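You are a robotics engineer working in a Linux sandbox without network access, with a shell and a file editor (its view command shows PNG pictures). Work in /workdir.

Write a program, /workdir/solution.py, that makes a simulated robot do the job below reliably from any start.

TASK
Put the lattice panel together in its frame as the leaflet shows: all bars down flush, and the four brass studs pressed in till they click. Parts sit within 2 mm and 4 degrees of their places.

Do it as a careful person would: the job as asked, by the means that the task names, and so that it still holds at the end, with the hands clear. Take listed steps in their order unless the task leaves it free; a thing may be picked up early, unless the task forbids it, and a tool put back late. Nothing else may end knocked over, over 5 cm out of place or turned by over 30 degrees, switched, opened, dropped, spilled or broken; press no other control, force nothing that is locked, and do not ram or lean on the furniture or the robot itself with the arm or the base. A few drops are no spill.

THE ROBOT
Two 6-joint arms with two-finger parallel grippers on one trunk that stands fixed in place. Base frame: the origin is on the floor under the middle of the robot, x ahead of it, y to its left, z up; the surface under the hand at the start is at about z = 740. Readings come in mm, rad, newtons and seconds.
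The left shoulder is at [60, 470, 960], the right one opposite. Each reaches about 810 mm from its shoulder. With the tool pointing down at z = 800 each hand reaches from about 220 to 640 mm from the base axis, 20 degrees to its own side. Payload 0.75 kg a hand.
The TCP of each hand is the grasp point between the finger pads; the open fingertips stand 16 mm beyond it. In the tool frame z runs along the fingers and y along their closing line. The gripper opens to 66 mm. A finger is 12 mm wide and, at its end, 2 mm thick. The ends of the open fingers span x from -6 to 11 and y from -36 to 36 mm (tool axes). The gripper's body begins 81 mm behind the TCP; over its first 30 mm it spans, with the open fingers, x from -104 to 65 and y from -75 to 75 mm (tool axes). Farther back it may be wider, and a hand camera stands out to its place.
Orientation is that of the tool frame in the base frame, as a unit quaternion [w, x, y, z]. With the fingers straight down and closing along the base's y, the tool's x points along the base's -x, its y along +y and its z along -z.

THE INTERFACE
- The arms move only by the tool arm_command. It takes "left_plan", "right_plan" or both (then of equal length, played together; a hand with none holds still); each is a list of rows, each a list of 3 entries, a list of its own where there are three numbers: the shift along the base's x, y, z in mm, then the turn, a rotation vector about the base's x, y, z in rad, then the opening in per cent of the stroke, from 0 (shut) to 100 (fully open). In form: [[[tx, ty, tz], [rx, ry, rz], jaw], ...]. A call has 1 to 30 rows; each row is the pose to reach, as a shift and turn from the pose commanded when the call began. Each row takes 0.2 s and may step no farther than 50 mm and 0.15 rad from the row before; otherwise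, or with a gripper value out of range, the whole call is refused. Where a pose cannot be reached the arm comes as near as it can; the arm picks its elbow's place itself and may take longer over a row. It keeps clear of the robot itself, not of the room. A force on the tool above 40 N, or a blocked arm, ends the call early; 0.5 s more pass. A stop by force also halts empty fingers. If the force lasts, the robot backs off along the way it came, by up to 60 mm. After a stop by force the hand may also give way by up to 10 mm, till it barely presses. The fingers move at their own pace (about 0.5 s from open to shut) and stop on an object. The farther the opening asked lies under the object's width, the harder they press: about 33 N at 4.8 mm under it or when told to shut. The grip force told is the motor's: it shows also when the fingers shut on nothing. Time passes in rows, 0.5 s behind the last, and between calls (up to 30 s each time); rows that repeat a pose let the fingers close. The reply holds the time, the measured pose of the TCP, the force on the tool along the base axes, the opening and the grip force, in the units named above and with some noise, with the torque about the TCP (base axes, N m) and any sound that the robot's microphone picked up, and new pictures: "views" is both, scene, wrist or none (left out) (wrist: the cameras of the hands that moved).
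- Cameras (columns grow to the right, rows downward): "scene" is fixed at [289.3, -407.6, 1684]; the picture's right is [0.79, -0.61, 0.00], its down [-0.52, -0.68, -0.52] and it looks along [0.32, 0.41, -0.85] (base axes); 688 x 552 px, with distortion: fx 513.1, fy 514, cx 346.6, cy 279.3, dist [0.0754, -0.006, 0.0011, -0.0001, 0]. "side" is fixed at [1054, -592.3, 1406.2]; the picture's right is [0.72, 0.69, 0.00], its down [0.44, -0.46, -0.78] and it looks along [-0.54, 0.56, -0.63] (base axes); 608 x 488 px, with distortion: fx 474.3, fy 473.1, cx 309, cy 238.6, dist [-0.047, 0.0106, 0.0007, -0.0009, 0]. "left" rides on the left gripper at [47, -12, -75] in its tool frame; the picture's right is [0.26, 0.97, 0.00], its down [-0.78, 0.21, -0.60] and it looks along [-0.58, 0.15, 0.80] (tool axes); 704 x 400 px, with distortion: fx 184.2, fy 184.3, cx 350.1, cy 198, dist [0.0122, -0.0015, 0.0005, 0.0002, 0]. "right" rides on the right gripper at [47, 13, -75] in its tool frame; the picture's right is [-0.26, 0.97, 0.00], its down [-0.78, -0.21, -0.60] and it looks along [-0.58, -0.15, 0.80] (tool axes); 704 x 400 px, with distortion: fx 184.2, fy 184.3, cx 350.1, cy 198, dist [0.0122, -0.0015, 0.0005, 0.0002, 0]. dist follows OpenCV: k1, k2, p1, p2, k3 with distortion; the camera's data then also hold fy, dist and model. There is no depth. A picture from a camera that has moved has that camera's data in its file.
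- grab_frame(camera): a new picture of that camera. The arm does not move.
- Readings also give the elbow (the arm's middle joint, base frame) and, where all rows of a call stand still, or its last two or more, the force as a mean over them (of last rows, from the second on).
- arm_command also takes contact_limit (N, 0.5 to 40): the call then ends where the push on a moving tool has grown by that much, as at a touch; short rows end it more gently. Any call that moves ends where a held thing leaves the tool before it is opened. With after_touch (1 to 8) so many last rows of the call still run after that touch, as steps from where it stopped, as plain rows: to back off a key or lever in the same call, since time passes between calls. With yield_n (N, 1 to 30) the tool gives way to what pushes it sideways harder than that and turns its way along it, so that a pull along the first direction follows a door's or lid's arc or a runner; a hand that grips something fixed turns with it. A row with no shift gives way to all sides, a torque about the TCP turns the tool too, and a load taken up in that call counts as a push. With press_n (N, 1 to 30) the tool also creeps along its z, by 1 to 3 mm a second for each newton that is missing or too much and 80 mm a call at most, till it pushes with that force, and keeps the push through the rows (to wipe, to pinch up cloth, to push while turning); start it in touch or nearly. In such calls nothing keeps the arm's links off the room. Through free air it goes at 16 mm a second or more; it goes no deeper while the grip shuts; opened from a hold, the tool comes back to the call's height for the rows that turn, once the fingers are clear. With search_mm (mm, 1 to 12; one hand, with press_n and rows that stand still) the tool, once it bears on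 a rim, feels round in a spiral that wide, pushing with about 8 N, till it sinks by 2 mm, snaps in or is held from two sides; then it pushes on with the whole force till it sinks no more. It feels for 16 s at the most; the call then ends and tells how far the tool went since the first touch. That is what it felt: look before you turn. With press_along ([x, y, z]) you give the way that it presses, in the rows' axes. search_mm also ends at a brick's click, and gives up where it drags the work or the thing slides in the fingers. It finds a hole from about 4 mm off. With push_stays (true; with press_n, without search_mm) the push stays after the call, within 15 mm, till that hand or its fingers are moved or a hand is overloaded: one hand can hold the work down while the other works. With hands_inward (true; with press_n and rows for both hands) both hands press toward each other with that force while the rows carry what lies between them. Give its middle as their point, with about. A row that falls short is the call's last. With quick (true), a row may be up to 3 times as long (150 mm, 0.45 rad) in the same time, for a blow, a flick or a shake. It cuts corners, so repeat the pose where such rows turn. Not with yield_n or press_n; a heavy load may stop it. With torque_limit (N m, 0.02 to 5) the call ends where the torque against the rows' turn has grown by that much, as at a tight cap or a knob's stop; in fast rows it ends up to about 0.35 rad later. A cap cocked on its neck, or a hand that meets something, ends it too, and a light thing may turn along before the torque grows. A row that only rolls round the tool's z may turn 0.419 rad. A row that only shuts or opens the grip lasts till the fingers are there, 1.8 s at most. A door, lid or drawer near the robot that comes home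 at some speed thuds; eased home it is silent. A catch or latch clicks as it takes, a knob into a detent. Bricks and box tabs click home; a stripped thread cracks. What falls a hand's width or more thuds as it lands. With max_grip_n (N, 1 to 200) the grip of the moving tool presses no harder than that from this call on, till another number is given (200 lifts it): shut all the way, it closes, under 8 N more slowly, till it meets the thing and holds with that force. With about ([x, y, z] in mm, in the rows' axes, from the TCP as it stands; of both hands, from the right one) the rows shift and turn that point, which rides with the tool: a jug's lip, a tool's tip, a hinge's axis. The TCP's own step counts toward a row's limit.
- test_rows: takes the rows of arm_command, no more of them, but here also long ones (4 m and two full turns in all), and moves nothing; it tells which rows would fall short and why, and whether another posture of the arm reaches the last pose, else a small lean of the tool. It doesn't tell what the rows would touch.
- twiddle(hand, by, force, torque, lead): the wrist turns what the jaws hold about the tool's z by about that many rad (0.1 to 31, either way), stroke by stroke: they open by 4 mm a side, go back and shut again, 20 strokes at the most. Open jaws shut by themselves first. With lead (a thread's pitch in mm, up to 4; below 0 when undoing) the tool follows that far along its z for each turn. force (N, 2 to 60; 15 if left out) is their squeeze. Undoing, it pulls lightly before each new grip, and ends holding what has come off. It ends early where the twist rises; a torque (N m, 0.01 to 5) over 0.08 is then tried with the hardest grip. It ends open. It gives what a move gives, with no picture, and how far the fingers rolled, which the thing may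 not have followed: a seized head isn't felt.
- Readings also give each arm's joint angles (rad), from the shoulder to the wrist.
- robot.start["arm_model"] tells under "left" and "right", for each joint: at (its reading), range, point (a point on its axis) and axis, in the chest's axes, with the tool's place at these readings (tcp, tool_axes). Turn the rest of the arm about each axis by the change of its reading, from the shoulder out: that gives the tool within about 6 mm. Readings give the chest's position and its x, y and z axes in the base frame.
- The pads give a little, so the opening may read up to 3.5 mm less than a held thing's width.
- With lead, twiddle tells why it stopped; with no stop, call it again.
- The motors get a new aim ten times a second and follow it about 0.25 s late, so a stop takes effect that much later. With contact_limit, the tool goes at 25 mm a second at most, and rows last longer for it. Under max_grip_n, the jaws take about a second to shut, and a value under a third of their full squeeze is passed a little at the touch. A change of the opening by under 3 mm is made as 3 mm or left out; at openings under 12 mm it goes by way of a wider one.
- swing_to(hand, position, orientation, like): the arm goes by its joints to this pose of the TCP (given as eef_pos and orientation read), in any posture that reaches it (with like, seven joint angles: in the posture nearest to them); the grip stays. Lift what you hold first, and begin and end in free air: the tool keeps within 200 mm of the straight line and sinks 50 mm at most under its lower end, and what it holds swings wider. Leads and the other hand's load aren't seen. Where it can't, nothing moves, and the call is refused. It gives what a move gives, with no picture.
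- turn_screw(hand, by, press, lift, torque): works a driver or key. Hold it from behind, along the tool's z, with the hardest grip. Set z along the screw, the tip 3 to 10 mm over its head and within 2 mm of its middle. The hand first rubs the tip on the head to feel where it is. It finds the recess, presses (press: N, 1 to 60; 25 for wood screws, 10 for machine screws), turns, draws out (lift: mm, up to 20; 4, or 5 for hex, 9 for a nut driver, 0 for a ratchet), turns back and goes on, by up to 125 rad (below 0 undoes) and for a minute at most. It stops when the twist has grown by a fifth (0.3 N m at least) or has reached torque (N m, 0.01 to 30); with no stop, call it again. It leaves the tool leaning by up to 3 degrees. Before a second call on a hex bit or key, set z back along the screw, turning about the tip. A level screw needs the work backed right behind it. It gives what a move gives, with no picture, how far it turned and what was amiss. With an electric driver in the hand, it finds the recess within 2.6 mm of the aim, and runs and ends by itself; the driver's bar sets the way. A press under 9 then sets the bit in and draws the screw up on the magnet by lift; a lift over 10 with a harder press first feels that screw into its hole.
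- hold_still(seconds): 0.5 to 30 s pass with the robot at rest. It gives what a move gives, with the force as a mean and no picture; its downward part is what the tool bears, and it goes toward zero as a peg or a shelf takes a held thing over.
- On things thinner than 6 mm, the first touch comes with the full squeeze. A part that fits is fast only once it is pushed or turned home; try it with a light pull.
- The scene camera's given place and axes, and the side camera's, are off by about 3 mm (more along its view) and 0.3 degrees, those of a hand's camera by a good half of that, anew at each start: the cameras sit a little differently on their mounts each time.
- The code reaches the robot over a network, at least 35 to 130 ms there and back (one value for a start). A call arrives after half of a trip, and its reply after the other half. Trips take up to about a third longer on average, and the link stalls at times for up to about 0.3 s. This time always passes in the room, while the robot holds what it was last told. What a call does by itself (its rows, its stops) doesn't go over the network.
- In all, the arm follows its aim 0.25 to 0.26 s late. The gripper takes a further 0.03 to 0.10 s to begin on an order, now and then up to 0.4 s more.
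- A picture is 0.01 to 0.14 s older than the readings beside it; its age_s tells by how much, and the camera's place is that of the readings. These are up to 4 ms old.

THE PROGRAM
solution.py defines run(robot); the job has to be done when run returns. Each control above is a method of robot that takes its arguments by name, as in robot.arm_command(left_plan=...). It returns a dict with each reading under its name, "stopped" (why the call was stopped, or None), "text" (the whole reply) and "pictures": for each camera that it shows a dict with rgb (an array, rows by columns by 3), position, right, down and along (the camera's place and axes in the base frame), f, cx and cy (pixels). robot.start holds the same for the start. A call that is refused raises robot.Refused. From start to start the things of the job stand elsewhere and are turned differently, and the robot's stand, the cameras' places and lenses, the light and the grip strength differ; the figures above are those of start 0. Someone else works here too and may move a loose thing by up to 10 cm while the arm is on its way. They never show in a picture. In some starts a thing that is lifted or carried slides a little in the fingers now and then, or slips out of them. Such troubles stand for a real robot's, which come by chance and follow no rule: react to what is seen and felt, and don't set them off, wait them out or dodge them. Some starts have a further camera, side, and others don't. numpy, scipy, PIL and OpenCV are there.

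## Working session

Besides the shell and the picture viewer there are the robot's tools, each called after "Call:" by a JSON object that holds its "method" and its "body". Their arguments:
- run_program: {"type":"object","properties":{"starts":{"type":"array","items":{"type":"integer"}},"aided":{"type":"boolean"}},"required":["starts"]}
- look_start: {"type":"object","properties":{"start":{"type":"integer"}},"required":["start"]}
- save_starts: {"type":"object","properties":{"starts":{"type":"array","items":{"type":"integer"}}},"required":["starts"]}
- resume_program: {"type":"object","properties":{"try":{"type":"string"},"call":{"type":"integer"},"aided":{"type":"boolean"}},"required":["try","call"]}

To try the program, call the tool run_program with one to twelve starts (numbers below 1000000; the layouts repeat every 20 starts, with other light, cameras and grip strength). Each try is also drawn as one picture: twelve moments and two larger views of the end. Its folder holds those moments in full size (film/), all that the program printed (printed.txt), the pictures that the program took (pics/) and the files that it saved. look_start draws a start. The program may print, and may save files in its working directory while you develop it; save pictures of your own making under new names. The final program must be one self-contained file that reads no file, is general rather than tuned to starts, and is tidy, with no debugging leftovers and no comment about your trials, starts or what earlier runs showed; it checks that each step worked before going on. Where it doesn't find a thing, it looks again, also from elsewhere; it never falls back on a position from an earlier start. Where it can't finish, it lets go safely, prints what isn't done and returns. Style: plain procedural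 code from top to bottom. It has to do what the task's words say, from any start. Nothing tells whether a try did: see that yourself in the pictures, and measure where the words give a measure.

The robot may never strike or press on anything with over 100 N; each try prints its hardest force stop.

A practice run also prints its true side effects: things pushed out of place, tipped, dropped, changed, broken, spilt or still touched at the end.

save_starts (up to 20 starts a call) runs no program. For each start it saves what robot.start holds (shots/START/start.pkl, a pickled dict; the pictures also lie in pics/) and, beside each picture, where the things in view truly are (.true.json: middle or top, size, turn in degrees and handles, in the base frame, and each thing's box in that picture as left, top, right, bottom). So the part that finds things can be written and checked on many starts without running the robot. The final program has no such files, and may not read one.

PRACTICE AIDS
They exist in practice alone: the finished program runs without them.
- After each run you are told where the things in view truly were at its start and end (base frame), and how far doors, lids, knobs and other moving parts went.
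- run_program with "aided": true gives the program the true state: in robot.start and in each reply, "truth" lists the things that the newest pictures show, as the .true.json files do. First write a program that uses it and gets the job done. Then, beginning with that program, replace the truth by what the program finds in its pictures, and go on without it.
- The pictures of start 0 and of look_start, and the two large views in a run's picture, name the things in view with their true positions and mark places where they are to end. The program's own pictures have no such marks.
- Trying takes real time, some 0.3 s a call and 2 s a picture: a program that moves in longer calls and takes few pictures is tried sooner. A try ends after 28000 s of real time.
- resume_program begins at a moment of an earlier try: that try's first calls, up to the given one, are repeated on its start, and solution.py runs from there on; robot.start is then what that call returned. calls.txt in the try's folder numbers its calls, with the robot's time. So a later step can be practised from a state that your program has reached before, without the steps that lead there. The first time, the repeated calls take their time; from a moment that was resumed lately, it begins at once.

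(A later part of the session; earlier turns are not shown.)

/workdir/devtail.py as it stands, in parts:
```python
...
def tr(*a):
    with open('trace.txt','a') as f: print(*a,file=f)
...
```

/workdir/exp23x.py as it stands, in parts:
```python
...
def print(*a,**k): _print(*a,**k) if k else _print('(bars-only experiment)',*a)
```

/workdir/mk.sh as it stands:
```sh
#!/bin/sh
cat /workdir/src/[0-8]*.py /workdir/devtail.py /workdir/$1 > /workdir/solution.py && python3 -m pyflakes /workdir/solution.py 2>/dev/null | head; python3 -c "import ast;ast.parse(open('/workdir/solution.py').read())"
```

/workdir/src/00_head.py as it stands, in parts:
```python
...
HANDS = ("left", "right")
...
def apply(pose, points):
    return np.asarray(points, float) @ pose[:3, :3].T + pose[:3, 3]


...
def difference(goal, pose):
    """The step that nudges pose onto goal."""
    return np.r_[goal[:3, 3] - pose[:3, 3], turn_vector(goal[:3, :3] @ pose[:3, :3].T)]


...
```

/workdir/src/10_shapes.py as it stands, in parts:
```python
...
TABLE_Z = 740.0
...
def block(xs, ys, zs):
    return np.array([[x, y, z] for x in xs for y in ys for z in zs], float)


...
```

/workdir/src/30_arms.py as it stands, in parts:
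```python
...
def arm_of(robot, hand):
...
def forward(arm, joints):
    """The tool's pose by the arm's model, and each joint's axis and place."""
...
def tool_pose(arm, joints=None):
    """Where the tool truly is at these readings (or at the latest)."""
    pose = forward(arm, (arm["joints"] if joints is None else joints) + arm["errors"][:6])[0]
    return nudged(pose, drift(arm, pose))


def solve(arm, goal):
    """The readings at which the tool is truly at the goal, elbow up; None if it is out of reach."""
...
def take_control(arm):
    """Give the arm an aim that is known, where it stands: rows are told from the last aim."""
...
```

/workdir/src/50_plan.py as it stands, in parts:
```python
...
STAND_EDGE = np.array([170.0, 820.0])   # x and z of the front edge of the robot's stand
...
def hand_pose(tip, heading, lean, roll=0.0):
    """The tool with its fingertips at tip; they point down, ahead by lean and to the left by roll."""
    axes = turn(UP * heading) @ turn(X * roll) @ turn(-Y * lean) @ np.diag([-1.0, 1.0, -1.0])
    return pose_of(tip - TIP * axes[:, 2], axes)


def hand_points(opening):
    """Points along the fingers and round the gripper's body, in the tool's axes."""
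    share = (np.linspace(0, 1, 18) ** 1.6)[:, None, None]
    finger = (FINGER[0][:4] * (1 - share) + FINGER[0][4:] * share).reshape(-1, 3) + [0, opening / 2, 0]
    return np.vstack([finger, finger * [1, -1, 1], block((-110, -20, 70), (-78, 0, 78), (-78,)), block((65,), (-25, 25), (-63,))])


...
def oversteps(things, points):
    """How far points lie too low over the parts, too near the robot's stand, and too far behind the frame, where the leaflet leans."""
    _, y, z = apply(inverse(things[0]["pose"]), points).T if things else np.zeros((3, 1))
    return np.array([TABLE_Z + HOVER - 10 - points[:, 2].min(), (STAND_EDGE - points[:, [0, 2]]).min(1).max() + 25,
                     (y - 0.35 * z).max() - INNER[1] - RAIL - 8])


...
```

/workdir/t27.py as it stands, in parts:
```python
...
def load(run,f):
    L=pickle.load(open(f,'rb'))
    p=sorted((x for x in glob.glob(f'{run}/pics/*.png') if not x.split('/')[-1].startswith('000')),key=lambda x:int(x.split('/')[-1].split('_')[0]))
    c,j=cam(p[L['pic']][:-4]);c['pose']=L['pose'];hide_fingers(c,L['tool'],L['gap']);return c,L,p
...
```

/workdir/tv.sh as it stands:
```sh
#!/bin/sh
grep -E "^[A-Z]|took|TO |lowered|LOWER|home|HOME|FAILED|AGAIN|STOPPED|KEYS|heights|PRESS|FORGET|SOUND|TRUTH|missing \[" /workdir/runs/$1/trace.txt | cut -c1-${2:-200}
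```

```bash
cd /workdir; sed -n '/TAKE call 160/,/TAKE call 180/p' runs/028_start107/trace.txt | cut -c1-170; sed -n '/TAKE call 207/,/TAKE call 228/p' runs/028_start111/trace.txt | cut -c1-170; sed -n '/TAKE call 219/,$p' runs/028_start107/trace.txt | cut -c1-170 | head -50; python3 - <<'E'
import pickle
for r,a,b in (('107',160,180),('111',207,228)):
    print([(n,round(g,1)) for n,h,g,t in pickle.load(open(f'/workdir/runs/028_start{r}/gaps.pkl','rb')) if a<=n<=b])
E
```

```text
TAKE call 160 t 305 long [358.3 -99.4 747. ] right k=0 L=70 w=28 head 170 lean -20 roll 0 strain 0.2
  look 162 r m0.87/1088 shift 0.5 2 | m0.87/236 x 0.1 y [ 0. -0.] z [-0.2 -0.1] F [-1.  -3.5 -0.9]
  settle 5 False [ 4.9 21.3 -0.3  4.9 21.3 -0.3]
  settle 5 False [ 3.3 16.5 -1.2  3.3 16.5 -1.2]
  took False 34.0 
  survey 178 - 180 missing [0, 0, 0] gone  new 
TAKE call 180 t 335 long [358.4 -99.6 747. ] left k=0 L=50 w=28 head -10 lean 40 roll 0 strain 0.3
TAKE call 207 t 380 long [335.4  11.5 747. ] right k=0 L=40 w=28 head -3 lean 50 roll 0 strain 0.4
  look 209 r m0.87/1641 shift 0.3 1 | m0.98/389 x -0.2 y [-0.  0.] z [0.3 0.1] F [-0.2  2.6 -0.2]
  settle 5 False [ 1.9 24.1  4.1  1.9 24.1  4.1]
  settle 5 False [ 6.2 20.9  5.1  6.2 20.9  5.1]
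  took False 34.0 
  survey 225 - 227 missing [0, 0, 0] gone  new 
TAKE call 228 t 413 long [335.2  11.7 747. ] left k=0 L=50 w=28 head -3 lean 40 roll 0 strain 0.4
TAKE call 219 t 405 long [368.3 -96.5 747. ] left k=-1 L=50 w=28 head -11 lean 40 roll 0 strain 0.3
  look 221 l m0.88/1304 shift 0.2 2 | m0.99/460 x 0.0 y [ 0. -0.] z [-0.1 -0. ] F [ 1.8 -7.7 -1.3]
  settle 5 True [ 0.9 -1.5  0.4  0.9 -1.5  0.4]
  settle 1 True [-0.4  0.  -0.1 -0.4  0.  -0.1]
  took True 26.3 
  TO [392.4 -13. ] roll 10 head -180 lean -40 roll 0 False strain 0.2
  TRAVEL FAILED
  LOWER FAILED call 232 26.3
SET ASIDE
  TO [368.3 -96.5] roll 90 head -11 lean 40 roll 0 False strain 0.3
  look 235 l m0.70/626 shift 0.2 2 held | m0.00/0 x -0.8 y [37. 36.] z [0.3 0.5] F [-1.2  3.8  0. ]
  grip turn 0.005 (all 0.007) slide [-0.9 -0.1 -0.3] x -1.3 y [37.5 37.9] z [-0.5  0.1]
  settle 0 True [ 0.2 -1.9  1.4  0.2 -0.7  0.6]
  moved True x 0.4 y [0.5 0.8] z [-0.4 -1.3]
  moved True x 0.3 y [12.1 12.8] z [10.2  6.5]
  FORGET lo(368,-96,-101 Z747 PITCH 0 ROLL 90 m0.00)
  lowered True call 241
SURVEY call 241 - 243 missing [0, 0, 0] gone  new lo(369,-97,-100 Z747 PITCH 0 ROLL 90 m0.87)
TAKE call 243 t 441 long [369.4 -96.8 747. ] right k=0 L=50 w=28 head 170 lean -40 roll 0 strain 0.9
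   KEYS call 244 {'right hand out of reach, approached as far as the arm can': "row 23 (row 23: the arm would meet the robot's body; short by 28.0 mm and 0.017 rad)"}
  look 245 r m0.81/1593 shift 0.4 2 | m0.93/199 x 0.5 y [ 0. -0.] z [0.1 0.2] F [-2.  -6.6  2.1]
   KEYS call 246 {'right hand out of reach, approached as far as the arm can': "row 1 (row 1: the arm would meet the robot's body; short by 21.0 mm and 0.017 rad)"}
   KEYS call 247 {'right hand out of reach, approached as far as the arm can': "row 2 (row 2: the arm would meet the robot's body; short by 4.0 mm and 0.0 rad)"}
   KEYS call 248 {'right hand out of reach, approached as far as the arm can': "row 2 (row 2: the arm would meet the robot's body; short by 5.0 mm and 0.0 rad)"}
   KEYS call 250 {'right hand out of reach, approached as far as the arm can': "row 1 (row 1: the arm would meet the robot's body; short by 7.0 mm and 0.0 rad)"}
   KEYS call 251 {'right hand out of reach, approached as far as the arm can': "row 1 (row 1: the arm would meet the robot's body; short by 6.0 mm and 0.0 rad)"}
  settle 5 False [ 5.8 30.6  0.3  5.8 30.6  0.3]
  settle 5 False [ 0.2 25.8  2.4  0.2 25.8  2.4]
  took False 34.0 
END call 262 t 479 cpu 71
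[(161, 34.0), (163, 34.0), (164, 34.0), (165, 34.0), (166, 34.0), (167, 34.0), (168, 34.0), (169, 34.0), (170, 34.0), (171, 34.0), (172, 34.0), (173, 34.0), (174, 34.0), (175, 0.0), (176, 34.0), (177, 34.0), (178, 34.0), (179, 34.0)]
[(208, 34.0), (210, 34.0), (211, 34.0), (212, 34.0), (213, 34.0), (214, 34.0), (215, 34.0), (216, 34.0), (217, 34.0), (218, 34.0), (219, 34.0), (220, 34.0), (221, 34.0), (222, 0.0), (223, 34.0), (224, 34.0), (225, 34.0), (226, 34.0), (228, 34.0)]
```

```bash
cd /workdir; for s in 120 122; do echo "=== $s"; ./tv.sh 028_start$s 150 | grep -v "missing \[0, 0, 0\] gone  new $" | awk '/DROPPED/{p=1} p' | grep -v "heights\|  home\|lowered True\|took True\|TRAVEL FAILED\|SET ASIDE\|out of reach" | awk '!s[$0]++' | head -75; done
```

```text
=== 120
DROPPED share 0.39 at [ 427.1 -220.5  911. ] yaw 17
  LOWER FAILED call 65 0.0
  FORGET lo(422,-189,27 Z905 PITCH -21 ROLL -6 m0.78)
  TRUTH long teak bar [404.0, -204.0, 747.0] yaw 19.0 tilt 90 [740.0, 754.0]
SURVEY call 70 - 71 missing [0, 0, 0] gone  new lo(413,-205,-161 Z747 PITCH 0 ROLL 90 m0.90)
TAKE call 71 t 142 long [ 629.9 -283.9  752. ] right k=2 L=40 w=14 head -3 lean 40 roll 0 strain 1.9
  TO [562.   38.1] roll 0 head 90 lean 40 roll 0 True strain 1.7
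TAKE call 99 t 202 long [ 636.3 -331.3  752. ] right k=0 L=15 w=14 head -5 lean 15 roll 0 strain 0.0
  TO [403.6 -10.8] roll 0 head 90 lean 15 roll 0 False strain 0.1
TAKE call 118 t 233 long [403.6 -10.8 752. ] left k=-1 L=35 w=28 head -0 lean 35 roll 0 strain 0.3
  TO [604.   37.8] roll 0 head -0 lean 35 roll 0 True strain 0.5
TAKE call 143 t 279 long [ 414.  -203.4  747. ] right k=0 L=60 w=28 head 109 lean -30 roll 0 strain 0.1
  TO [403.6 -10.8] roll 10 head -0 lean 50 roll 0 False strain 0.4
  FORGET lo(404,-11,90 Z753 PITCH 0 ROLL 10 m0.00)
SURVEY call 163 - 165 missing [0, 0, 0] gone  new lo(403,-10,89)
TAKE call 165 t 318 long [402.8  -9.7 752. ] left k=2 L=40 w=28 head -1 lean 40 roll 0 strain 0.4
  TO [646.   37.5] roll 0 head -0 lean 40 roll 0 True strain 0.1
TAKE call 190 t 371 short [575.  358.8 752. ] left k=2 L=25 w=14 head -95 lean 25 roll 0 strain 0.4
  TO [582.8  17. ] roll 0 head -0 lean 25 roll 0 True strain 1.9
DROPPED share 1.00 at [582.7  17.4 807.5] yaw 180
  LOWER FAILED call 203 0.0
  FORGET sh(583,15,180 Z809 PITCH -0 ROLL 1 m0.76)
SURVEY call 208 - 209 missing [0, 0, 0] gone  new sh(582,16,-1)
TAKE call 209 t 405 short [582.2  16.5 752. ] left k=-2 L=25 w=14 head -1 lean 25 roll 0 strain 4.3
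  TO [582.8  17. ] roll 0 head -0 lean 25 roll 0 True strain 2.0
TAKE call 241 t 464 short [505.6 399.2 752. ] left k=2 L=10 w=14 head -86 lean 10 roll 0 strain 0.3
  TO [583.1  59. ] roll 0 head -0 lean 10 roll 0 True strain 0.4
TAKE call 270 t 515 short [625.8 407.3 752. ] left k=2 L=10 w=14 head -93 lean 10 roll 0 strain 0.3
  TO [583.4 101. ] roll 0 head -0 lean 10 roll 0 True strain 0.6
DROPPED share 0.60 at [638.8 212.2 820. ] yaw 139
  LOWER FAILED call 283 0.0
  FORGET sh(629,178,151 Z820 PITCH 6 ROLL -2 m0.96)
  TRUTH short ash bar [620.0, 248.0, 747.0] yaw 1.0 tilt 90 [740.0, 754.0]
SURVEY call 288 - 289 missing [0, 0, 0] gone  new sh(633,246,0 Z747 PITCH 0 ROLL 90 m0.74)
TAKE call 289 t 544 short [381.1 283.4 752. ] left k=-2 L=5 w=14 head 105 lean 5 roll 0 strain 0.7
  TO [583.4 101. ] roll 0 head -0 lean 5 roll 0 True strain 0.8
TAKE call 316 t 604 short [670.2 393.4 752. ] left k=0 L=15 w=14 head -92 lean 15 roll 15 strain 0.3
  TO [403.6 -10.8] roll 0 head -90 lean 15 roll 0 False strain 0.1
DROPPED share 0.34 at [624.5 249.4 803.6] yaw 88
  LOWER FAILED call 328 0.0
  FORGET sh(602,199,88 Z805 PITCH -2 ROLL -8 m0.80)
  TRUTH short ash bar [606.0, 237.0, 770.0] yaw -71.0 tilt 11 [737.0, 803.0]
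SURVEY call 334 - 335 missing [0, 0, 0] gone  new sh(622,227,110 Z772 PITCH -9 ROLL -0 m0.66)
TAKE call 335 t 634 short [621.9 227.1 772. ] left k=2 L=15 w=14 head -70 lean 24 roll 0 strain 0.2
  took False 25.1 DOUBTED
TAKE call 340 t 650 short [621.2 228.9 775.6] left k=2 L=10 w=14 head -70 lean 17 roll 0 strain 0.1
   STOPPED call 350 stopped in row 3 (left hand): the held thing left the tool; the commanded pose is now the measured one
  MOVE FAILED
  took False 0.0 
  FORGET sh(621,231,110 Z834 PITCH -5 ROLL -0 m0.74)
  TRUTH short ash bar [605.0, 237.0, 770.0] yaw -70.0 tilt 11 [737.0, 802.0]
SURVEY call 357 - 358 missing [0, 0, 0] gone  new sh(622,225,110 Z772 PITCH -10 ROLL -0 m0.61)
TAKE call 358 t 675 short [622.  225.  772.2] left k=2 L=20 w=14 head -70 lean 30 roll 0 strain 0.2
TAKE call 363 t 691 short [623.  225.  769.6] left k=2 L=15 w=14 head -70 lean 25 roll 0 strain 0.2
  TO [583.7 143. ] roll 0 head -0 lean 15 roll 0 True strain 0.7
  DIP AGAIN -0.024
  PRESS left [672.8 139.6 780.5]
  PRESS left [505.3 139.4 777.3]
  NOT HOME
TAKE call 422 t 793 short [583.7 142.9 764. ] left k=-2 L=10 w=14 head -0 lean 10 roll -0 strain 0.1
  TO [583.7 143. ] roll 0 head -0 lean 10 roll 0 True strain 0.2
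  PRESS left [672.7 139.6 780.2]
TAKE call 475 t 876 short [583.7 142.8 764.2] left k=-2 L=10 w=14 head -0 lean 10 roll 0 strain 0.1
  PRESS left [672.7 139.5 780.3]
  PRESS left [505.3 139.4 777.2]
TAKE call 509 t 925 short [583.7 142.8 763.6] left k=-2 L=15 w=14 head -0 lean 15 roll 0 strain 0.1
  TO [583.7 143. ] roll 0 head -0 lean 15 roll 0 True strain 1.4
  PRESS left [672.8 139.6 780.4]
  PRESS left [672.7 139.5 780.2]
TAKE call 561 t 1004 short [583.7 143.  763.7] left k=-2 L=15 w=14 head -0 lean 15 roll 0 strain 0.1
  PRESS left [505.2 139.2 777. ]
  PRESS left [505.3 139.2 776.8]
TAKE call 597 t 1056 short [583.7 142.8 763.5] left k=-2 L=10 w=14 head -0 lean 10 roll 0 strain 0.1
  TO [583.7 143. ] roll 0 head -0 lean 10 roll 0 True strain 0.5
  PRESS left [672.8 139.6 780.1]
=== 122
DROPPED share 0.51 at [ 390.2 -161.1  895.7] yaw 39
  LOWER FAILED call 64 0.0
  FORGET lo(387,-127,51 Z902 PITCH -23 ROLL 2 m0.76)
  TRUTH long teak bar [402.0, -167.0, 768.0] yaw 31.0 tilt 12 [738.0, 797.0]
SURVEY call 69 - 70 missing [0, 0, 0] gone  new lo(399,-169,31 Z767 PITCH 6 ROLL 0 m0.57)
TAKE call 70 t 146 long [ 399.5 -168.7  767.1] right k=2 L=35 w=28 head 121 lean 35 roll -6 strain 0.4
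  took False 34.0 DOUBTED
TAKE call 75 t 161 long [ 399.3 -169.1  767.9] right k=-2 L=35 w=28 head -59 lean 35 roll 6 strain 0.7
  TO [548.8  38.9] roll 0 head -0 lean 35 roll 0 True strain 0.1
TAKE call 107 t 217 long [ 625.3 -330.3  752. ] right k=0 L=15 w=14 head -2 lean 15 roll 0 strain 0.0
  TO [390.4 -60.5] roll 0 head 90 lean 15 roll 0 False strain 0.1
DROPPED share 0.93 at [420.  -89.6 803.8] yaw -102
  LOWER FAILED call 118 0.0
  FORGET lo(391,-62,-90 Z806 PITCH 0 ROLL -0 m0.82)
  TRUTH long teak bar [404.0, -85.0, 747.0] yaw 85.0 tilt 90 [740.0, 754.0]
SURVEY call 123 - 124 missing [0, 0, 0] gone  new lo(401,-85,-95 Z747 PITCH 0 ROLL 90 m0.90)
TAKE call 124 t 244 long [ 609.1 -276.4  752. ] right k=0 L=15 w=14 head 0 lean 15 roll 0 strain 0.0
  TO [320.6 -10.3] roll 0 head 90 lean 15 roll 0 False strain 0.1
TAKE call 144 t 283 long [320.6 -10.3 752. ] left k=1 L=35 w=28 head -0 lean 35 roll 0 strain 0.3
  TO [590.8  38.8] roll 0 head -0 lean 35 roll 0 True strain 0.1
TAKE call 170 t 331 long [402.2 -84.5 747. ] left k=0 L=40 w=28 head -6 lean 50 roll 0 strain 0.3
  took False 34.3 DOUBTED
TAKE call 175 t 340 long [401.9 -84.9 747. ] right k=0 L=60 w=28 head 174 lean -30 roll 0 strain 0.2
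  TO [390.8  39.5] roll 10 head -0 lean 50 roll 0 False strain 0.3
  FORGET lo(391,39,90 Z753 PITCH 0 ROLL 10 m0.00)
SURVEY call 195 - 197 missing [0, 0, 0] gone  new lo(389,39,90)
TAKE call 197 t 382 long [388.7  39.5 752. ] left k=2 L=35 w=28 head -0 lean 35 roll 0 strain 0.6
  TO [632.8  38.6] roll 0 head -0 lean 35 roll 0 True strain 0.2
TAKE call 221 t 435 short [562.8 362.  752. ] left k=2 L=25 w=14 head -90 lean 25 roll 0 strain 0.4
  TO [569.7  17.8] roll 0 head -0 lean 25 roll 0 True strain 1.8
DROPPED share 1.00 at [569.2  18.5 803.4] yaw 180
  LOWER FAILED call 234 0.0
  FORGET sh(569,18,180 Z804 PITCH 0 ROLL 0 m0.70)
  TRUTH short ash bar [571.0, 21.0, 760.0] yaw 0.0 tilt 36 [746.0, 774.0]
SURVEY call 239 - 240 missing [0, 0, 0] gone  new sh(571,17,-0)
TAKE call 240 t 467 short [570.7  17.  752. ] left k=-2 L=25 w=14 head -0 lean 25 roll 0 strain 2.6
  TO [569.7  17.8] roll 0 head -0 lean 25 roll 0 True strain 2.6
TAKE call 265 t 517 short [436.3 404.  752. ] left k=-2 L=10 w=14 head 64 lean 10 roll 0 strain 0.3
  TO [569.8  59.8] roll 0 head -0 lean 10 roll 0 True strain 0.1
TAKE call 295 t 568 short [605.8 377.4 752. ] left k=2 L=10 w=14 head -97 lean 10 roll 0 strain 0.3
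  TO [570.  101.8] roll 0 head -0 lean 10 roll 0 True strain 0.8
DROPPED share 0.75 at [600.4 149.5 821.3] yaw 157
  LOWER FAILED call 309 0.0
  FORGET sh(581,130,169 Z821 PITCH 3 ROLL -2 m0.87)
  TRUTH short ash bar [600.0, 150.0, 776.0] yaw -21.0 tilt 0 [764.0, 788.0]
SURVEY call 314 - 315 missing [0, 0, 0] gone  new sh(598,149,158 Z776 PITCH 0 ROLL 0 m0.72)
TAKE call 315 t 598 short [597.9 148.5 776. ] left k=2 L=15 w=14 head -22 lean 15 roll 0 strain 0.0
  TO [570.  101.8] roll 0 head -0 lean 15 roll 0 True strain 0.8
TAKE call 339 t 647 short [523.2 421.2 752. ] left k=-2 L=10 w=14 head 86 lean 10 roll 0 strain 0.4
  TO [570.1 143.8] roll 0 head -0 lean 10 roll 0 True strain 1.3
TAKE call 365 t 694 short [663.7 354.7 752. ] left k=0 L=15 w=14 head -87 lean 15 roll 15 strain 0.3
  TO [390.9  89.5] roll 0 head -90 lean 15 roll 0 False strain 0.1
DROPPED share 0.95 at [415.4  96.4 808.7] yaw 90
  LOWER FAILED call 377 0.0
  FORGET sh(392,87,89 Z803 PITCH 0 ROLL 0 m0.77)
  TRUTH short ash bar [410.0, 97.0, 747.0] yaw -94.0 tilt 90 [740.0, 754.0]
SURVEY call 382 - 383 missing [0, 0, 0] gone  new sh(408,97,86 Z747 PITCH 0 ROLL 90 m0.70)
TAKE call 383 t 721 short [701.5 375.3 752. ] left k=0 L=15 w=14 head -89 lean 15 roll 25 strain 0.3
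  TO [355.9  89.6] roll 0 head -90 lean 15 roll 0 False strain 0.1
TAKE call 405 t 764 short [355.9  89.6 752. ] right k=-2 L=25 w=14 head 90 lean 25 roll 0 strain 0.1
  TO [569.5 -24.2] roll 0 head -0 lean 25 roll 0 True strain 2.6
TAKE call 432 t 813 short [408.6  97.9 747. ] left k=0 L=70 w=28 head -4 lean -20 roll 0 strain 0.0
  TO [390.8  39.5] roll 20 head -0 lean 50 roll 0 False strain 0.5
  FORGET sh(391,39,90 Z754 PITCH 0 ROLL 20 m0.00)
SURVEY call 453 - 454 missing [0, 0, 0] gone  new sh(386,39,90)
TAKE call 454 t 849 short [385.9  38.9 752. ] right k=-2 L=10 w=14 head 90 lean 10 roll 0 strain 0.1
  TO [569.4 -66.2] roll 0 head -0 lean 10 roll 0 True strain 0.4
END call 480 t 907 cpu 157
```

```bash
cd /workdir; sed -n '163,168p;210,214p' runs/028_start107/calls.txt | cut -c1-400; grep -n "test_rows" *.py | head -5; cat > exp27.py <<'E'
def run(robot):
    arms=[arm_of(robot,h) for h in HANDS];out=[];rng=np.random.default_rng(0)
    for a in arms: take_control(a)
    first=True
    for arm in arms:
        for it in range(330):
            while True:
                p=[rng.uniform(200,480),rng.uniform(-420,420),rng.uniform(745,830)];T=hand_pose(p,rng.uniform(-np.pi,np.pi),np.radians(rng.uniform(-45,65)))
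                j=solve(arm,T)
                if j is not None and j[4]>.1 and abs(j[5])<2.7 and apply(T,hand_points(34))[:,2].min()>TABLE_Z and (it%3==0 or apply(T,hand_points(34))[:,0].min()<260): break
            start=forward(arm,arm['aim'])[0];way=np.linspace(arm['aim'],j,5)[1:]
            rows=[[d[:3].tolist(),d[3:].tolist(),50] for d in (difference(forward(arm,q)[0],start) for q in way)]
            try: r=robot.test_rows(**{arm['hand']+'_plan':rows})
            except robot.Refused as e: r={'text':'REFUSED '+str(e)}
            if first or it<4: tr({k:v for k,v in r.items() if k!='pictures'});first=False
            out.append((arm['hand'],j,T,r['text']))
    _pickle.dump((out,[{k:v for k,v in a.items() if k!='robot'} for a in arms]),open('rows.pkl','wb'))
E
./mk.sh exp27.py
```

```text
163 311.9 s arm_command
164 313.1 s arm_command
165 314.3 s arm_command
166 315.5 s arm_command
167 316.6 s arm_command
168 317.8 s arm_command
210 380.6 s arm_command
211 381.9 s arm_command
212 383.5 s arm_command
213 388.9 s arm_command
214 388.9 s grab_frame
```

Call:
{"method": "run_program", "body": {"starts": [0], "aided": true}}

```text
start 0: the program ran to its end; ended at 52 s after 662 calls; force stops 0; side effects: none; picture: runs/029_start0/film.png
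truly, at the start (base frame, mm): long teak bar middle [702.0, -189.0, 752.0], turned 3.0 degrees; long teak bar middle [606.0, -230.0, 752.0], turned -1.0 degrees; long teak bar middle [622.0, -280.0, 752.0], turned -2.0 degrees; long teak bar middle [629.0, -328.0, 752.0], turned -4.0 degrees; short ash bar middle [369.0, 285.0, 752.0], turned -75.0 degrees; short ash bar middle [491.0, 403.0, 752.0], turned -85.0 degrees; short ash bar middle [563.0, 361.0, 752.0], turned -95.0 degrees; short ash bar middle [612.0, 410.0, 752.0], turned -93.0 degrees; short ash bar middle [656.0, 396.0, 752.0], turned -91.0 degrees; short ash bar middle [692.0, 386.0, 752.0], turned -90.0 degrees; brass stud middle [509.0, -380.0, 758.0], turned -90.0 degrees; brass stud middle [561.0, -380.0, 758.0], turned -90.0 degrees; brass stud middle [613.0, -380.0, 758.0], turned -90.0 degrees; brass stud middle [665.0, -380.0, 758.0], turned -90.0 degrees; lattice frame middle [572.0, 40.0, 752.0], turned -90.0 degrees
truly, at the end (base frame, mm): long teak bar middle [702.0, -189.0, 752.0], turned 3.0 degrees; long teak bar middle [606.0, -230.0, 752.0], turned -1.0 degrees; long teak bar middle [622.0, -280.0, 752.0], turned -2.0 degrees; long teak bar middle [629.0, -328.0, 752.0], turned -4.0 degrees; short ash bar middle [369.0, 285.0, 752.0], turned -75.0 degrees; short ash bar middle [491.0, 403.0, 752.0], turned -85.0 degrees; short ash bar middle [563.0, 361.0, 752.0], turned -95.0 degrees; short ash bar middle [612.0, 410.0, 752.0], turned -93.0 degrees; short ash bar middle [656.0, 396.0, 752.0], turned -91.0 degrees; short ash bar middle [692.0, 386.0, 752.0], turned -90.0 degrees; brass stud middle [509.0, -380.0, 758.0], turned -90.0 degrees; brass stud middle [561.0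, -380.0, 758.0], turned -90.0 degrees; brass stud middle [613.0, -380.0, 758.0], turned -90.0 degrees; brass stud middle [665.0, -380.0, 758.0], turned -90.0 degrees; lattice frame middle [572.0, 40.0, 752.0], turned -90.0 degrees
```

```bash
cd /workdir; head -c 1800 runs/029_start0/trace.txt; cat > t28.py <<'E'
exec(open('dev.py').read())
import re,collections
out,arms=pickle.load(open('runs/029_start0/rows.pkl','rb'));A={a['hand']:a for a in arms}
print(collections.Counter(re.sub(r'[-\d.]+','#',t)[:150] for *_,t in out).most_common(12))
E
python3 t28.py
```

```text
{'stopped': None, 'text': 'every row is in reach', 'every row is in reach': '', 'truth': [{'name': 'long teak bar', 'centre': [702.0, -189.0, 752.0], 'size': [304.0, 14.0, 24.0], 'yaw': 3.0, 'tilt': 0, 'foot_top_z': [740.0, 764.0]}, {'name': 'long teak bar', 'centre': [606.0, -230.0, 752.0], 'size': [304.0, 14.0, 24.0], 'yaw': -1.0, 'tilt': 0, 'foot_top_z': [740.0, 764.0]}, {'name': 'long teak bar', 'centre': [622.0, -280.0, 752.0], 'size': [304.0, 14.0, 24.0], 'yaw': -2.0, 'tilt': 0, 'foot_top_z': [740.0, 764.0]}, {'name': 'long teak bar', 'centre': [629.0, -328.0, 752.0], 'size': [304.0, 14.0, 24.0], 'yaw': -4.0, 'tilt': 0, 'foot_top_z': [740.0, 764.0]}, {'name': 'short ash bar', 'centre': [369.0, 285.0, 752.0], 'size': [220.0, 14.0, 24.0], 'yaw': -75.0, 'tilt': 0, 'foot_top_z': [740.0, 764.0]}, {'name': 'short ash bar', 'centre': [491.0, 403.0, 752.0], 'size': [220.0, 14.0, 24.0], 'yaw': -85.0, 'tilt': 0, 'foot_top_z': [740.0, 764.0]}, {'name': 'short ash bar', 'centre': [563.0, 361.0, 752.0], 'size': [220.0, 14.0, 24.0], 'yaw': -95.0, 'tilt': 0, 'foot_top_z': [740.0, 764.0]}, {'name': 'short ash bar', 'centre': [612.0, 410.0, 752.0], 'size': [220.0, 14.0, 24.0], 'yaw': -93.0, 'tilt': 0, 'foot_top_z':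 [740.0, 764.0]}, {'name': 'short ash bar', 'centre': [656.0, 396.0, 752.0], 'size': [220.0, 14.0, 24.0], 'yaw': -91.0, 'tilt': 0, 'foot_top_z': [740.0, 764.0]}, {'name': 'short ash bar', 'centre': [692.0, 386.0, 752.0], 'size': [220.0, 14.0, 24.0], 'yaw': -90.0, 'tilt': 0, 'foot_top_z': [740.0, 764.0]}, {'name': 'brass stud', 'centre': [509.0, -380.0, 758.0], 'size': [21.0, 21.0, 28.0], 'yaw': -90.0, 'tilt': 0, 'foot_top_z': [744.0, 772.0]}, {'name': 'brass stud', 'centre': [561.0, -380.0, 758.0], 'size': [21.0, 21.0, 28.0], 'yaw': -90.0, 'tilt': 0, 'foot_top_z': [744.0[('every row is in reach', 495), ("right hand would fall short: row # (row #: the arm would meet the robot's body; short by # mm and # rad; no clear posture reaches the last pose from h", 62), ("left hand would fall short: row # (row #: the arm would meet the robot's body; short by # mm and # rad; no clear posture reaches the last pose from he", 43), ('right hand would fall short: row # (row #: joint # at its end (# is at the shoulder); short by # mm and # rad; another posture of the arm reaches the ', 26), ('left hand would fall short: row # (row #: joint # at its end (# is at the shoulder); short by # mm and # rad; another posture of the arm reaches the l', 21), ('right hand would fall short: row # (row #: joint # at its end (# is at the shoulder); short by # mm and # rad; no clear posture reaches the last pose ', 7), ('left hand would fall short: row # (row #: joint # at its end (# is at the shoulder); short by # mm and # rad; no clear posture reaches the last pose f', 2), ("right hand would fall short: row #, # (row #: the arm would meet the robot's body; short by # mm and # rad; no clear posture reaches the last pose fro", 2), ("left hand would fall short: row #, # (row #: the arm would meet the robot's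 body; short by # mm and # rad; no clear posture reaches the last pose from", 1), ('left hand would fall short: row # (row #: joint #, # at its end (# is at the shoulder); short by # mm and # rad; another posture of the arm reaches th', 1)]
```

```bash
cd /workdir; cat >> t28.py <<'E'
from scipy.optimize import differential_evolution
J=np.array([j for h,j,T,t in out]);lim=np.array(['at its end' in t for *_,t in out]);body=np.array(["body" in t for *_,t in out])
print('joint5 of limit cases',np.sort(J[lim,4]).round(2)[[0,1,2,5,-1]],'max ok',np.sort(J[~lim&~body,4])[-5:],collections.Counter(re.findall(r'joint ([\d, ]+) at',' '.join(t for *_,t in out))))
print('ok joint range',J[~lim&~body].min(0),J[~lim&~body].max(0))
T=np.array([T for h,j,T,t in out]);k=~lim
def depth(p):
    P=block((p[0],p[1]),(-p[2],p[2]),(p[3],));Q=block((-p[4],p[4]),(-p[4],p[4]),(p[5],))
    W=np.einsum('nij,kj->nki',T[:,:3,:3],np.vstack([P,Q,[[0,0,17]]]))+T[:,None,:3,3]
    return np.minimum(p[6]-W[...,0],p[7]-W[...,2]).max(1)
def loss(p): d=depth(p)[k];return np.mean(np.log1p(np.exp(-np.where(body[k],d,-d).clip(-30,30)/3)))
r=differential_evolution(loss,[(-160,-60),(30,110),(30,110),(-160,-60),(10,80),(-260,-130),(150,240),(800,900)],seed=1,maxiter=150,tol=1e-4);d=depth(r.x)
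print(r.x.round(),r.fun,'errors',((d>0)!=body)[k].sum(),'of',k.sum());print(np.sort(d[k&body])[:14].round(),np.sort(d[k&~body])[-14:].round())
def cur(T): return np.array([(STAND_EDGE-apply(t,hand_points(34))[:,[0,2]]).min(1).max() for t in T])
d=cur(T);print('current model: body cases',np.sort(d[k&body])[:30].round(),'ok cases',np.sort(d[k&~body])[-30:].round())
for i in np.flatnonzero(k&body)[np.argsort(d[k&body])[:12]]: print(out[i][0],T[i][:3,3].round(),J[i].round(2),'%.0f'%d[i],out[i][3][30:130])
E
python3 t28.py | tail -n +2
```

```text
joint5 of limit cases [0.12 0.16 0.18 0.23 2.08] max ok [1.81 1.84 1.85 1.85 1.86] Counter({'6': 49, '2': 4, '4': 3, '2, 5': 1})
ok joint range [-0.26 -0.2   0.43 -2.24  0.1  -2.69] [1.43 1.18 2.66 2.52 1.86 2.7 ]
[ -60.   34.   63.  -78.   37. -179.  165.  888.] 0.1539844435858969 errors 34 of 603
[-24. -24. -17. -12. -11. -10.  -9.  -5.  -4.  -4.  -4.  -2.  -1.  -1.] [ 1.  2.  2.  3.  3.  4.  4.  5.  5.  6.  9. 11. 16. 19.]
current model: body cases [-20. -19. -18. -18. -18. -18. -18. -17. -17. -16. -16. -16. -16. -15. -14. -14. -13. -13. -13. -13. -13. -12. -12. -11. -10. -10.  -8.  -8.  -8.  -8.] ok cases [-11. -10. -10. -10.  -9.  -9.  -9.  -8.  -6.  -5.  -3.  -3.  -2.  -1.  -0.   0.   1.   1.   2.   2.   2.   5.   5.  10.  11.  13.  15.  15.  16.  17.]
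right [ 229. -183.  796.] [ 0.91  0.26  2.27  0.45  0.53 -1.45] -20 ow 4 (row 4: the arm would meet the robot's body; short by 6.0 mm and 0.035 rad; no clear posture re
right [230.  34. 796.] [ 1.25  0.82  1.19 -0.    1.13  0.48] -19 ow 4 (row 4: the arm would meet the robot's body; short by 3.0 mm and 0.0 rad; no clear posture reac
right [ 230. -100.  787.] [ 1.05  0.4   2.07  0.4   0.47 -1.  ] -18 ow 4 (row 4: the arm would meet the robot's body; short by 10.0 mm and 0.052 rad; no clear posture r
right [235. -10. 765.] [ 1.21  0.77  1.4  -0.02  1.01 -0.43] -18 ow 4 (row 4: the arm would meet the robot's body; short by 8.0 mm and 0.035 rad; no clear posture re
left [215. 244. 840.] [ 1.17  0.32  2.05 -0.29  1.27 -0.38] -18 w 4 (row 4: the arm would meet the robot's body; short by 5.0 mm and 0.035 rad; no clear posture rea
left [219. 156. 822.] [ 1.09  0.27  2.09  0.02  0.77 -0.83] -18 w 4 (row 4: the arm would meet the robot's body; short by 7.0 mm and 0.052 rad; no clear posture rea
right [220. -40. 829.] [ 1.17  0.35  2.03  0.35  0.29 -0.52] -18 ow 4 (row 4: the arm would meet the robot's body; short by 8.0 mm and 0.035 rad; no clear posture re
left [ 228. -146.  812.] [ 1.31  0.97  0.88 -0.    0.94  0.01] -17 w 4 (row 4: the arm would meet the robot's body; short by 12.0 mm and 0.035 rad; no clear posture re
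right [221.  88. 817.] [ 1.31  0.9   0.95 -0.05  1.18  0.45] -17 ow 4 (row 4: the arm would meet the robot's body; short by 8.0 mm and 0.017 rad; no clear posture re
right [ 230. -250.  787.] [ 0.92  0.19  2.41 -0.02  0.5   0.27] -16 ow 4 (row 4: the arm would meet the robot's body; short by 9.0 mm and 0.017 rad; no clear posture re
left [ 234. -199.  821.] [ 1.34  1.03  0.79 -0.12  0.72  0.21] -16 w 4 (row 4: the arm would meet the robot's body; short by 6.0 mm and 0.017 rad; no clear posture rea
right [209.  90. 840.] [ 1.28  0.86  0.95  0.08  1.23 -0.64] -16 ow 4 (row 4: the arm would meet the robot's body; short by 8.0 mm and 0.035 rad; no clear posture re
```

```bash
cd /workdir; sed -i '/^def depth/,$d' t28.py; cat >> t28.py <<'E'
for name,P in (('hand',hand_points(34)),('hand+wrist',np.vstack([hand_points(34),block((-45,45),(-45,45),(-190,))]))):
    W=np.einsum('nij,kj->nki',T[:,:3,:3],P)+T[:,None,:3,3];print(name)
    for Xe in (190,200,210,220,230):
        print(Xe,[ '%d: miss %d false %d'%(Ze,(body&k&~f).sum(),(~body&k&f).sum()) for Ze in (840,860,880,900) for f in [np.minimum(Xe-W[...,0],Ze-W[...,2]).max(1)>0]])
E
python3 t28.py | tail -n +4; grep -l "KEYS.*out of reach" runs/02[67]*/trace.txt
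```

```text
hand
190 ['840: miss 0 false 57', '860: miss 0 false 90', '880: miss 0 false 120', '900: miss 0 false 153']
200 ['840: miss 0 false 97', '860: miss 0 false 134', '880: miss 0 false 166', '900: miss 0 false 193']
210 ['840: miss 0 false 129', '860: miss 0 false 162', '880: miss 0 false 198', '900: miss 0 false 223']
220 ['840: miss 0 false 158', '860: miss 0 false 199', '880: miss 0 false 232', '900: miss 0 false 258']
230 ['840: miss 0 false 196', '860: miss 0 false 230', '880: miss 0 false 264', '900: miss 0 false 291']
hand+wrist
190 ['840: miss 0 false 57', '860: miss 0 false 92', '880: miss 0 false 122', '900: miss 0 false 156']
200 ['840: miss 0 false 98', '860: miss 0 false 137', '880: miss 0 false 170', '900: miss 0 false 198']
210 ['840: miss 0 false 130', '860: miss 0 false 166', '880: miss 0 false 204', '900: miss 0 false 230']
220 ['840: miss 0 false 159', '860: miss 0 false 201', '880: miss 0 false 236', '900: miss 0 false 262']
230 ['840: miss 0 false 197', '860: miss 0 false 232', '880: miss 0 false 267', '900: miss 0 false 295']
```

```bash
cd /workdir; cat > t29.py <<'E'
exec(open('dev.py').read())
import re
for r in ('107','104','111'):
    D=pickle.load(open(f'runs/028_start{r}/drv.pkl','rb'));arms,th,n=pickle.load(open(sorted(glob.glob(f'runs/028_start{r}/state_*.pkl'))[-1],'rb'));A={a['hand']:a for a in arms}
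    bad={int(m.group(1)):m.group(2) for m in re.finditer(r'KEYS call (\d+) .*row \d+: (.*)\)',open(f'runs/028_start{r}/trace.txt').read())};last=-9
    for d in D:
        if d['n'] in bad:
            if d['n']-last>1:
                a=A[d['h']];o=[]
                for j in (d['aim'],d['after']):
                    P=apply(forward(a,j)[0],hand_points(34));o.append(P[np.argmax((STAND_EDGE-P[:,[0,2]]).min(1))])
                P=apply(tool_pose(a,d['path'][-1]),hand_points(34))
                print(r,d['n'],d['h'],'aim',o[0].round(),'after',o[1].round(),'true %.0f'%oversteps(th,P)[1],d['after'].round(2),bad[d['n']][:70])
            last=d['n']
E
python3 t29.py
```

```text
107 139 right aim [ 187. -137.  798.] after [ 183. -144.  802.] true 2 [ 1.15  0.58  1.78 -0.74  0.75 -1.25] the arm would meet the robot's body; short by 14.0 mm and 0.0 rad
107 198 right aim [ 202. -131.  751.] after [ 188. -142.  776.] true -3 [ 1.14  0.65  1.76 -0.77  0.7  -1.22] the arm would meet the robot's body; short by 6.0 mm and 0.0 rad
107 200 right aim [ 202. -130.  781.] after [ 187. -142.  776.] true -1 [ 1.14  0.65  1.76 -0.76  0.7  -1.22] the arm would meet the robot's body; short by 23.0 mm and 0.017 rad
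107 209 right aim [ 199. -124.  761.] after [ 193. -138.  760.] true 0 [ 1.14  0.68  1.76 -0.85  0.69 -1.12] the arm would meet the robot's body; short by 5.0 mm and 0.0 rad
107 244 right aim [ 210. -123.  788.] after [ 186. -143.  803.] true -11 [ 1.21  0.56  1.8  -0.93  0.85 -1.07] the arm would meet the robot's body; short by 28.0 mm and 0.017 rad
107 246 right aim [ 204. -123.  755.] after [ 186. -143.  802.] true -6 [ 1.21  0.56  1.8  -0.93  0.85 -1.07] the arm would meet the robot's body; short by 21.0 mm and 0.017 rad
107 250 right aim [ 206. -121.  753.] after [ 190. -143.  797.] true -6 [ 1.2   0.58  1.78 -0.93  0.85 -1.08] the arm would meet the robot's body; short by 7.0 mm and 0.0 rad
104 184 right aim [162.  54. 809.] after [157.  50. 816.] true 28 [ 1.22  0.69  1.55 -0.45  0.82 -1.65] the arm would meet the robot's body; short by 6.0 mm and 0.0 rad
104 197 left aim [164. -41. 820.] after [153. -92. 819.] true 6 [ 1.45  0.76  1.45 -1.03  1.04  1.89] the arm would meet the robot's body; short by 24.0 mm and 0.087 rad
104 204 right aim [153.  53. 800.] after [152.  47. 815.] true 38 [ 1.29  0.64  1.61 -0.68  0.87 -1.44] the arm would meet the robot's body; short by 16.0 mm and 0.0 rad
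104 231 left aim [ 154. -161.  808.] after [174. -79. 819.] true 9 [ 1.42  0.88  1.17 -0.78  1.07  1.62] the arm would meet the robot's body; short by 22.0 mm and 0.052 rad
104 253 right aim [140.  49. 756.] after [141.  15. 803.] true 41 [ 1.37  0.62  1.65 -0.79  1.11 -1.37] the arm would meet the robot's body; short by 20.0 mm and 0.052 rad
104 267 right aim [ 185. -139.  779.] after [ 189. -159.  779.] true 8 [ 1.28  0.68  1.76 -0.89  1.77 -1.58] the arm would meet the robot's body; short by 11.0 mm and 0.052 rad
104 270 right aim [ 173. -196.  839.] after [ 190. -164.  779.] true -2 [ 1.28  0.68  1.77 -0.91  1.77 -1.58] the arm would meet the robot's body; short by 18.0 mm and 0.017 rad
104 274 right aim [ 173. -197.  840.] after [ 190. -164.  779.] true -2 [ 1.28  0.68  1.77 -0.91  1.77 -1.58] the arm would meet the robot's body; short by 7.0 mm and 0.122 rad
104 276 right aim [ 173. -197.  840.] after [ 190. -165.  778.] true -2 [ 1.28  0.68  1.77 -0.91  1.77 -1.58] the arm would meet the robot's body; short by 3.0 mm and 0.0 rad
104 279 right aim [ 173. -198.  841.] after [ 190. -165.  779.] true -3 [ 1.28  0.67  1.77 -0.91  1.77 -1.58] the arm would meet the robot's body; short by 6.0 mm and 0.122 rad
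104 283 left aim [133.  -2. 786.] after [ 90. 144. 805.] true 39 [ 1.43  0.24  2.37 -1.8   0.66 -0.97] the arm would meet the robot's body; short by 6.0 mm and 0.035 rad
104 290 left aim [132.  -2. 784.] after [159. 341. 852.] true 39 [ 1.03 -0.48  2.92 -2.94  0.46 -0.85] joint 4 at its end (1 is at the shoulder); short by 39.0 mm and 0.122 
104 295 left aim [124. -79. 763.] after [170.   8. 809.] true 35 [ 1.27  0.51  1.86 -1.34  0.66 -1.19] the arm would meet the robot's body; short by 3.0 mm and 0.017 rad
104 300 left aim [240.  73. 905.] after [328. 139. 934.] true -80 [ 0.83  0.08  2.08 -3.05  0.38 -0.48] joint 4 at its end (1 is at the shoulder); short by 15.0 mm and 0.052 
104 303 right aim [ 174. -199.  842.] after [ 193. -174.  779.] true -3 [ 1.29  0.67  1.79 -0.97  1.76 -1.61] the arm would meet the robot's body; short by 10.0 mm and 0.157 rad
111 183 right aim [183. -45. 800.] after [184. -51. 809.] true 18 [ 1.26  0.81  1.29 -0.66  0.98 -1.48] the arm would meet the robot's body; short by 6.0 mm and 0.0 rad
111 235 right aim [178. -42. 776.] after [176. -54. 818.] true 17 [ 1.28  0.82  1.26 -0.65  1.08 -1.49] the arm would meet the robot's body; short by 10.0 mm and 0.017 rad
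111 250 right aim [ 230. -132.  864.] after [ 244. -213.  883.] true -49 [ 1.03  0.72  1.58 -1.01  2.18 -1.58] joint 5 at its end (1 is at the shoulder); short by 4.0 mm and 0.017 r
111 257 left aim [177. 324. 912.] after [215. -82. 837.] true -65 [ 1.29  0.74  1.41 -0.81  0.95  1.69] the arm would meet the other arm; short by 10.0 mm and 0.017 rad
111 261 left aim [176. 325. 912.] after [247.  20. 846.] true -65 [ 1.28  0.97  0.95 -0.81  1.23  1.65] the arm would meet the other arm; short by 21.0 mm and 0.07 rad
111 263 right aim [215.  -3. 801.] after [ 243. -264.  923.] true -19 [ 0.88  0.31  1.73  0.    1.87 -0.84] the arm would meet the other arm; short by 14.0 mm and 0.087 rad
111 265 left aim [176. 325. 912.] after [248.  20. 846.] true -65 [ 1.27  0.97  0.95 -0.81  1.23  1.65] the arm would meet the other arm; short by 43.0 mm and 0.122 rad
111 271 left aim [344. 124. 974.] after [265. -10. 848.] true -138 [ 1.26  1.22  0.45 -0.81  1.45  1.5 ] joint 2 at its end (1 is at the shoulder); short by 11.0 mm and 0.035 
111 277 left aim [404. 201. 894.] after [266. -10. 848.] true -195 [ 1.26  1.22  0.44 -0.81  1.46  1.5 ] joint 2 at its end (1 is at the shoulder); short by 27.0 mm and 0.087 
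111 281 left aim [346. 395. 995.] after [267. -10. 847.] true -144 [ 1.26  1.23  0.44 -0.81  1.46  1.5 ] joint 2 at its end (1 is at the shoulder); short by 38.0 mm and 0.035 
111 285 left aim [275. 191. 928.] after [267. -11. 849.] true -77 [ 1.26  1.24  0.41 -0.81  1.47  1.49] joint 2 at its end (1 is at the shoulder); short by 38.0 mm and 0.035 
111 287 left aim [176. 325. 911.] after [268. -11. 849.] true -64 [ 1.26  1.24  0.41 -0.81  1.47  1.48] joint 2 at its end (1 is at the shoulder); short by 48.0 mm and 0.105 
111 289 right aim [336. -24. 939.] after [ 203. -381.  860.] true -138 [ 0.75  0.66  2.16 -0.89  2.19 -1.18] joint 5 at its end (1 is at the shoulder); short by 9.0 mm and 0.052 r
111 291 left aim [176. 326. 911.] after [268.  -9. 841.] true -64 [ 1.26  1.24  0.43 -0.82  1.46  1.49] joint 2 at its end (1 is at the shoulder); short by 48.0 mm and 0.087 
111 293 right aim [ 424. -145.  863.] after [ 217. -294.  825.] true -233 [ 0.82  0.67  1.95 -0.61  2.03 -1.1 ] the arm would meet the other arm; short by 5.0 mm and 0.035 rad
111 295 left aim [176. 326. 910.] after [268.  -8. 842.] true -64 [ 1.26  1.24  0.43 -0.82  1.46  1.49] joint 2 at its end (1 is at the shoulder); short by 46.0 mm and 0.087 
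111 302 left aim [176. 326. 910.] after [270. -10. 847.] true -64 [ 1.26  1.24  0.41 -0.82  1.46  1.49] joint 2 at its end (1 is at the shoulder); short by 47.0 mm and 0.087 
111 305 left aim [175. 326. 910.] after [270.  -9. 848.] true -64 [ 1.26  1.24  0.4  -0.82  1.48  1.48] joint 2 at its end (1 is at the shoulder); short by 46.0 mm and 0.087 
```

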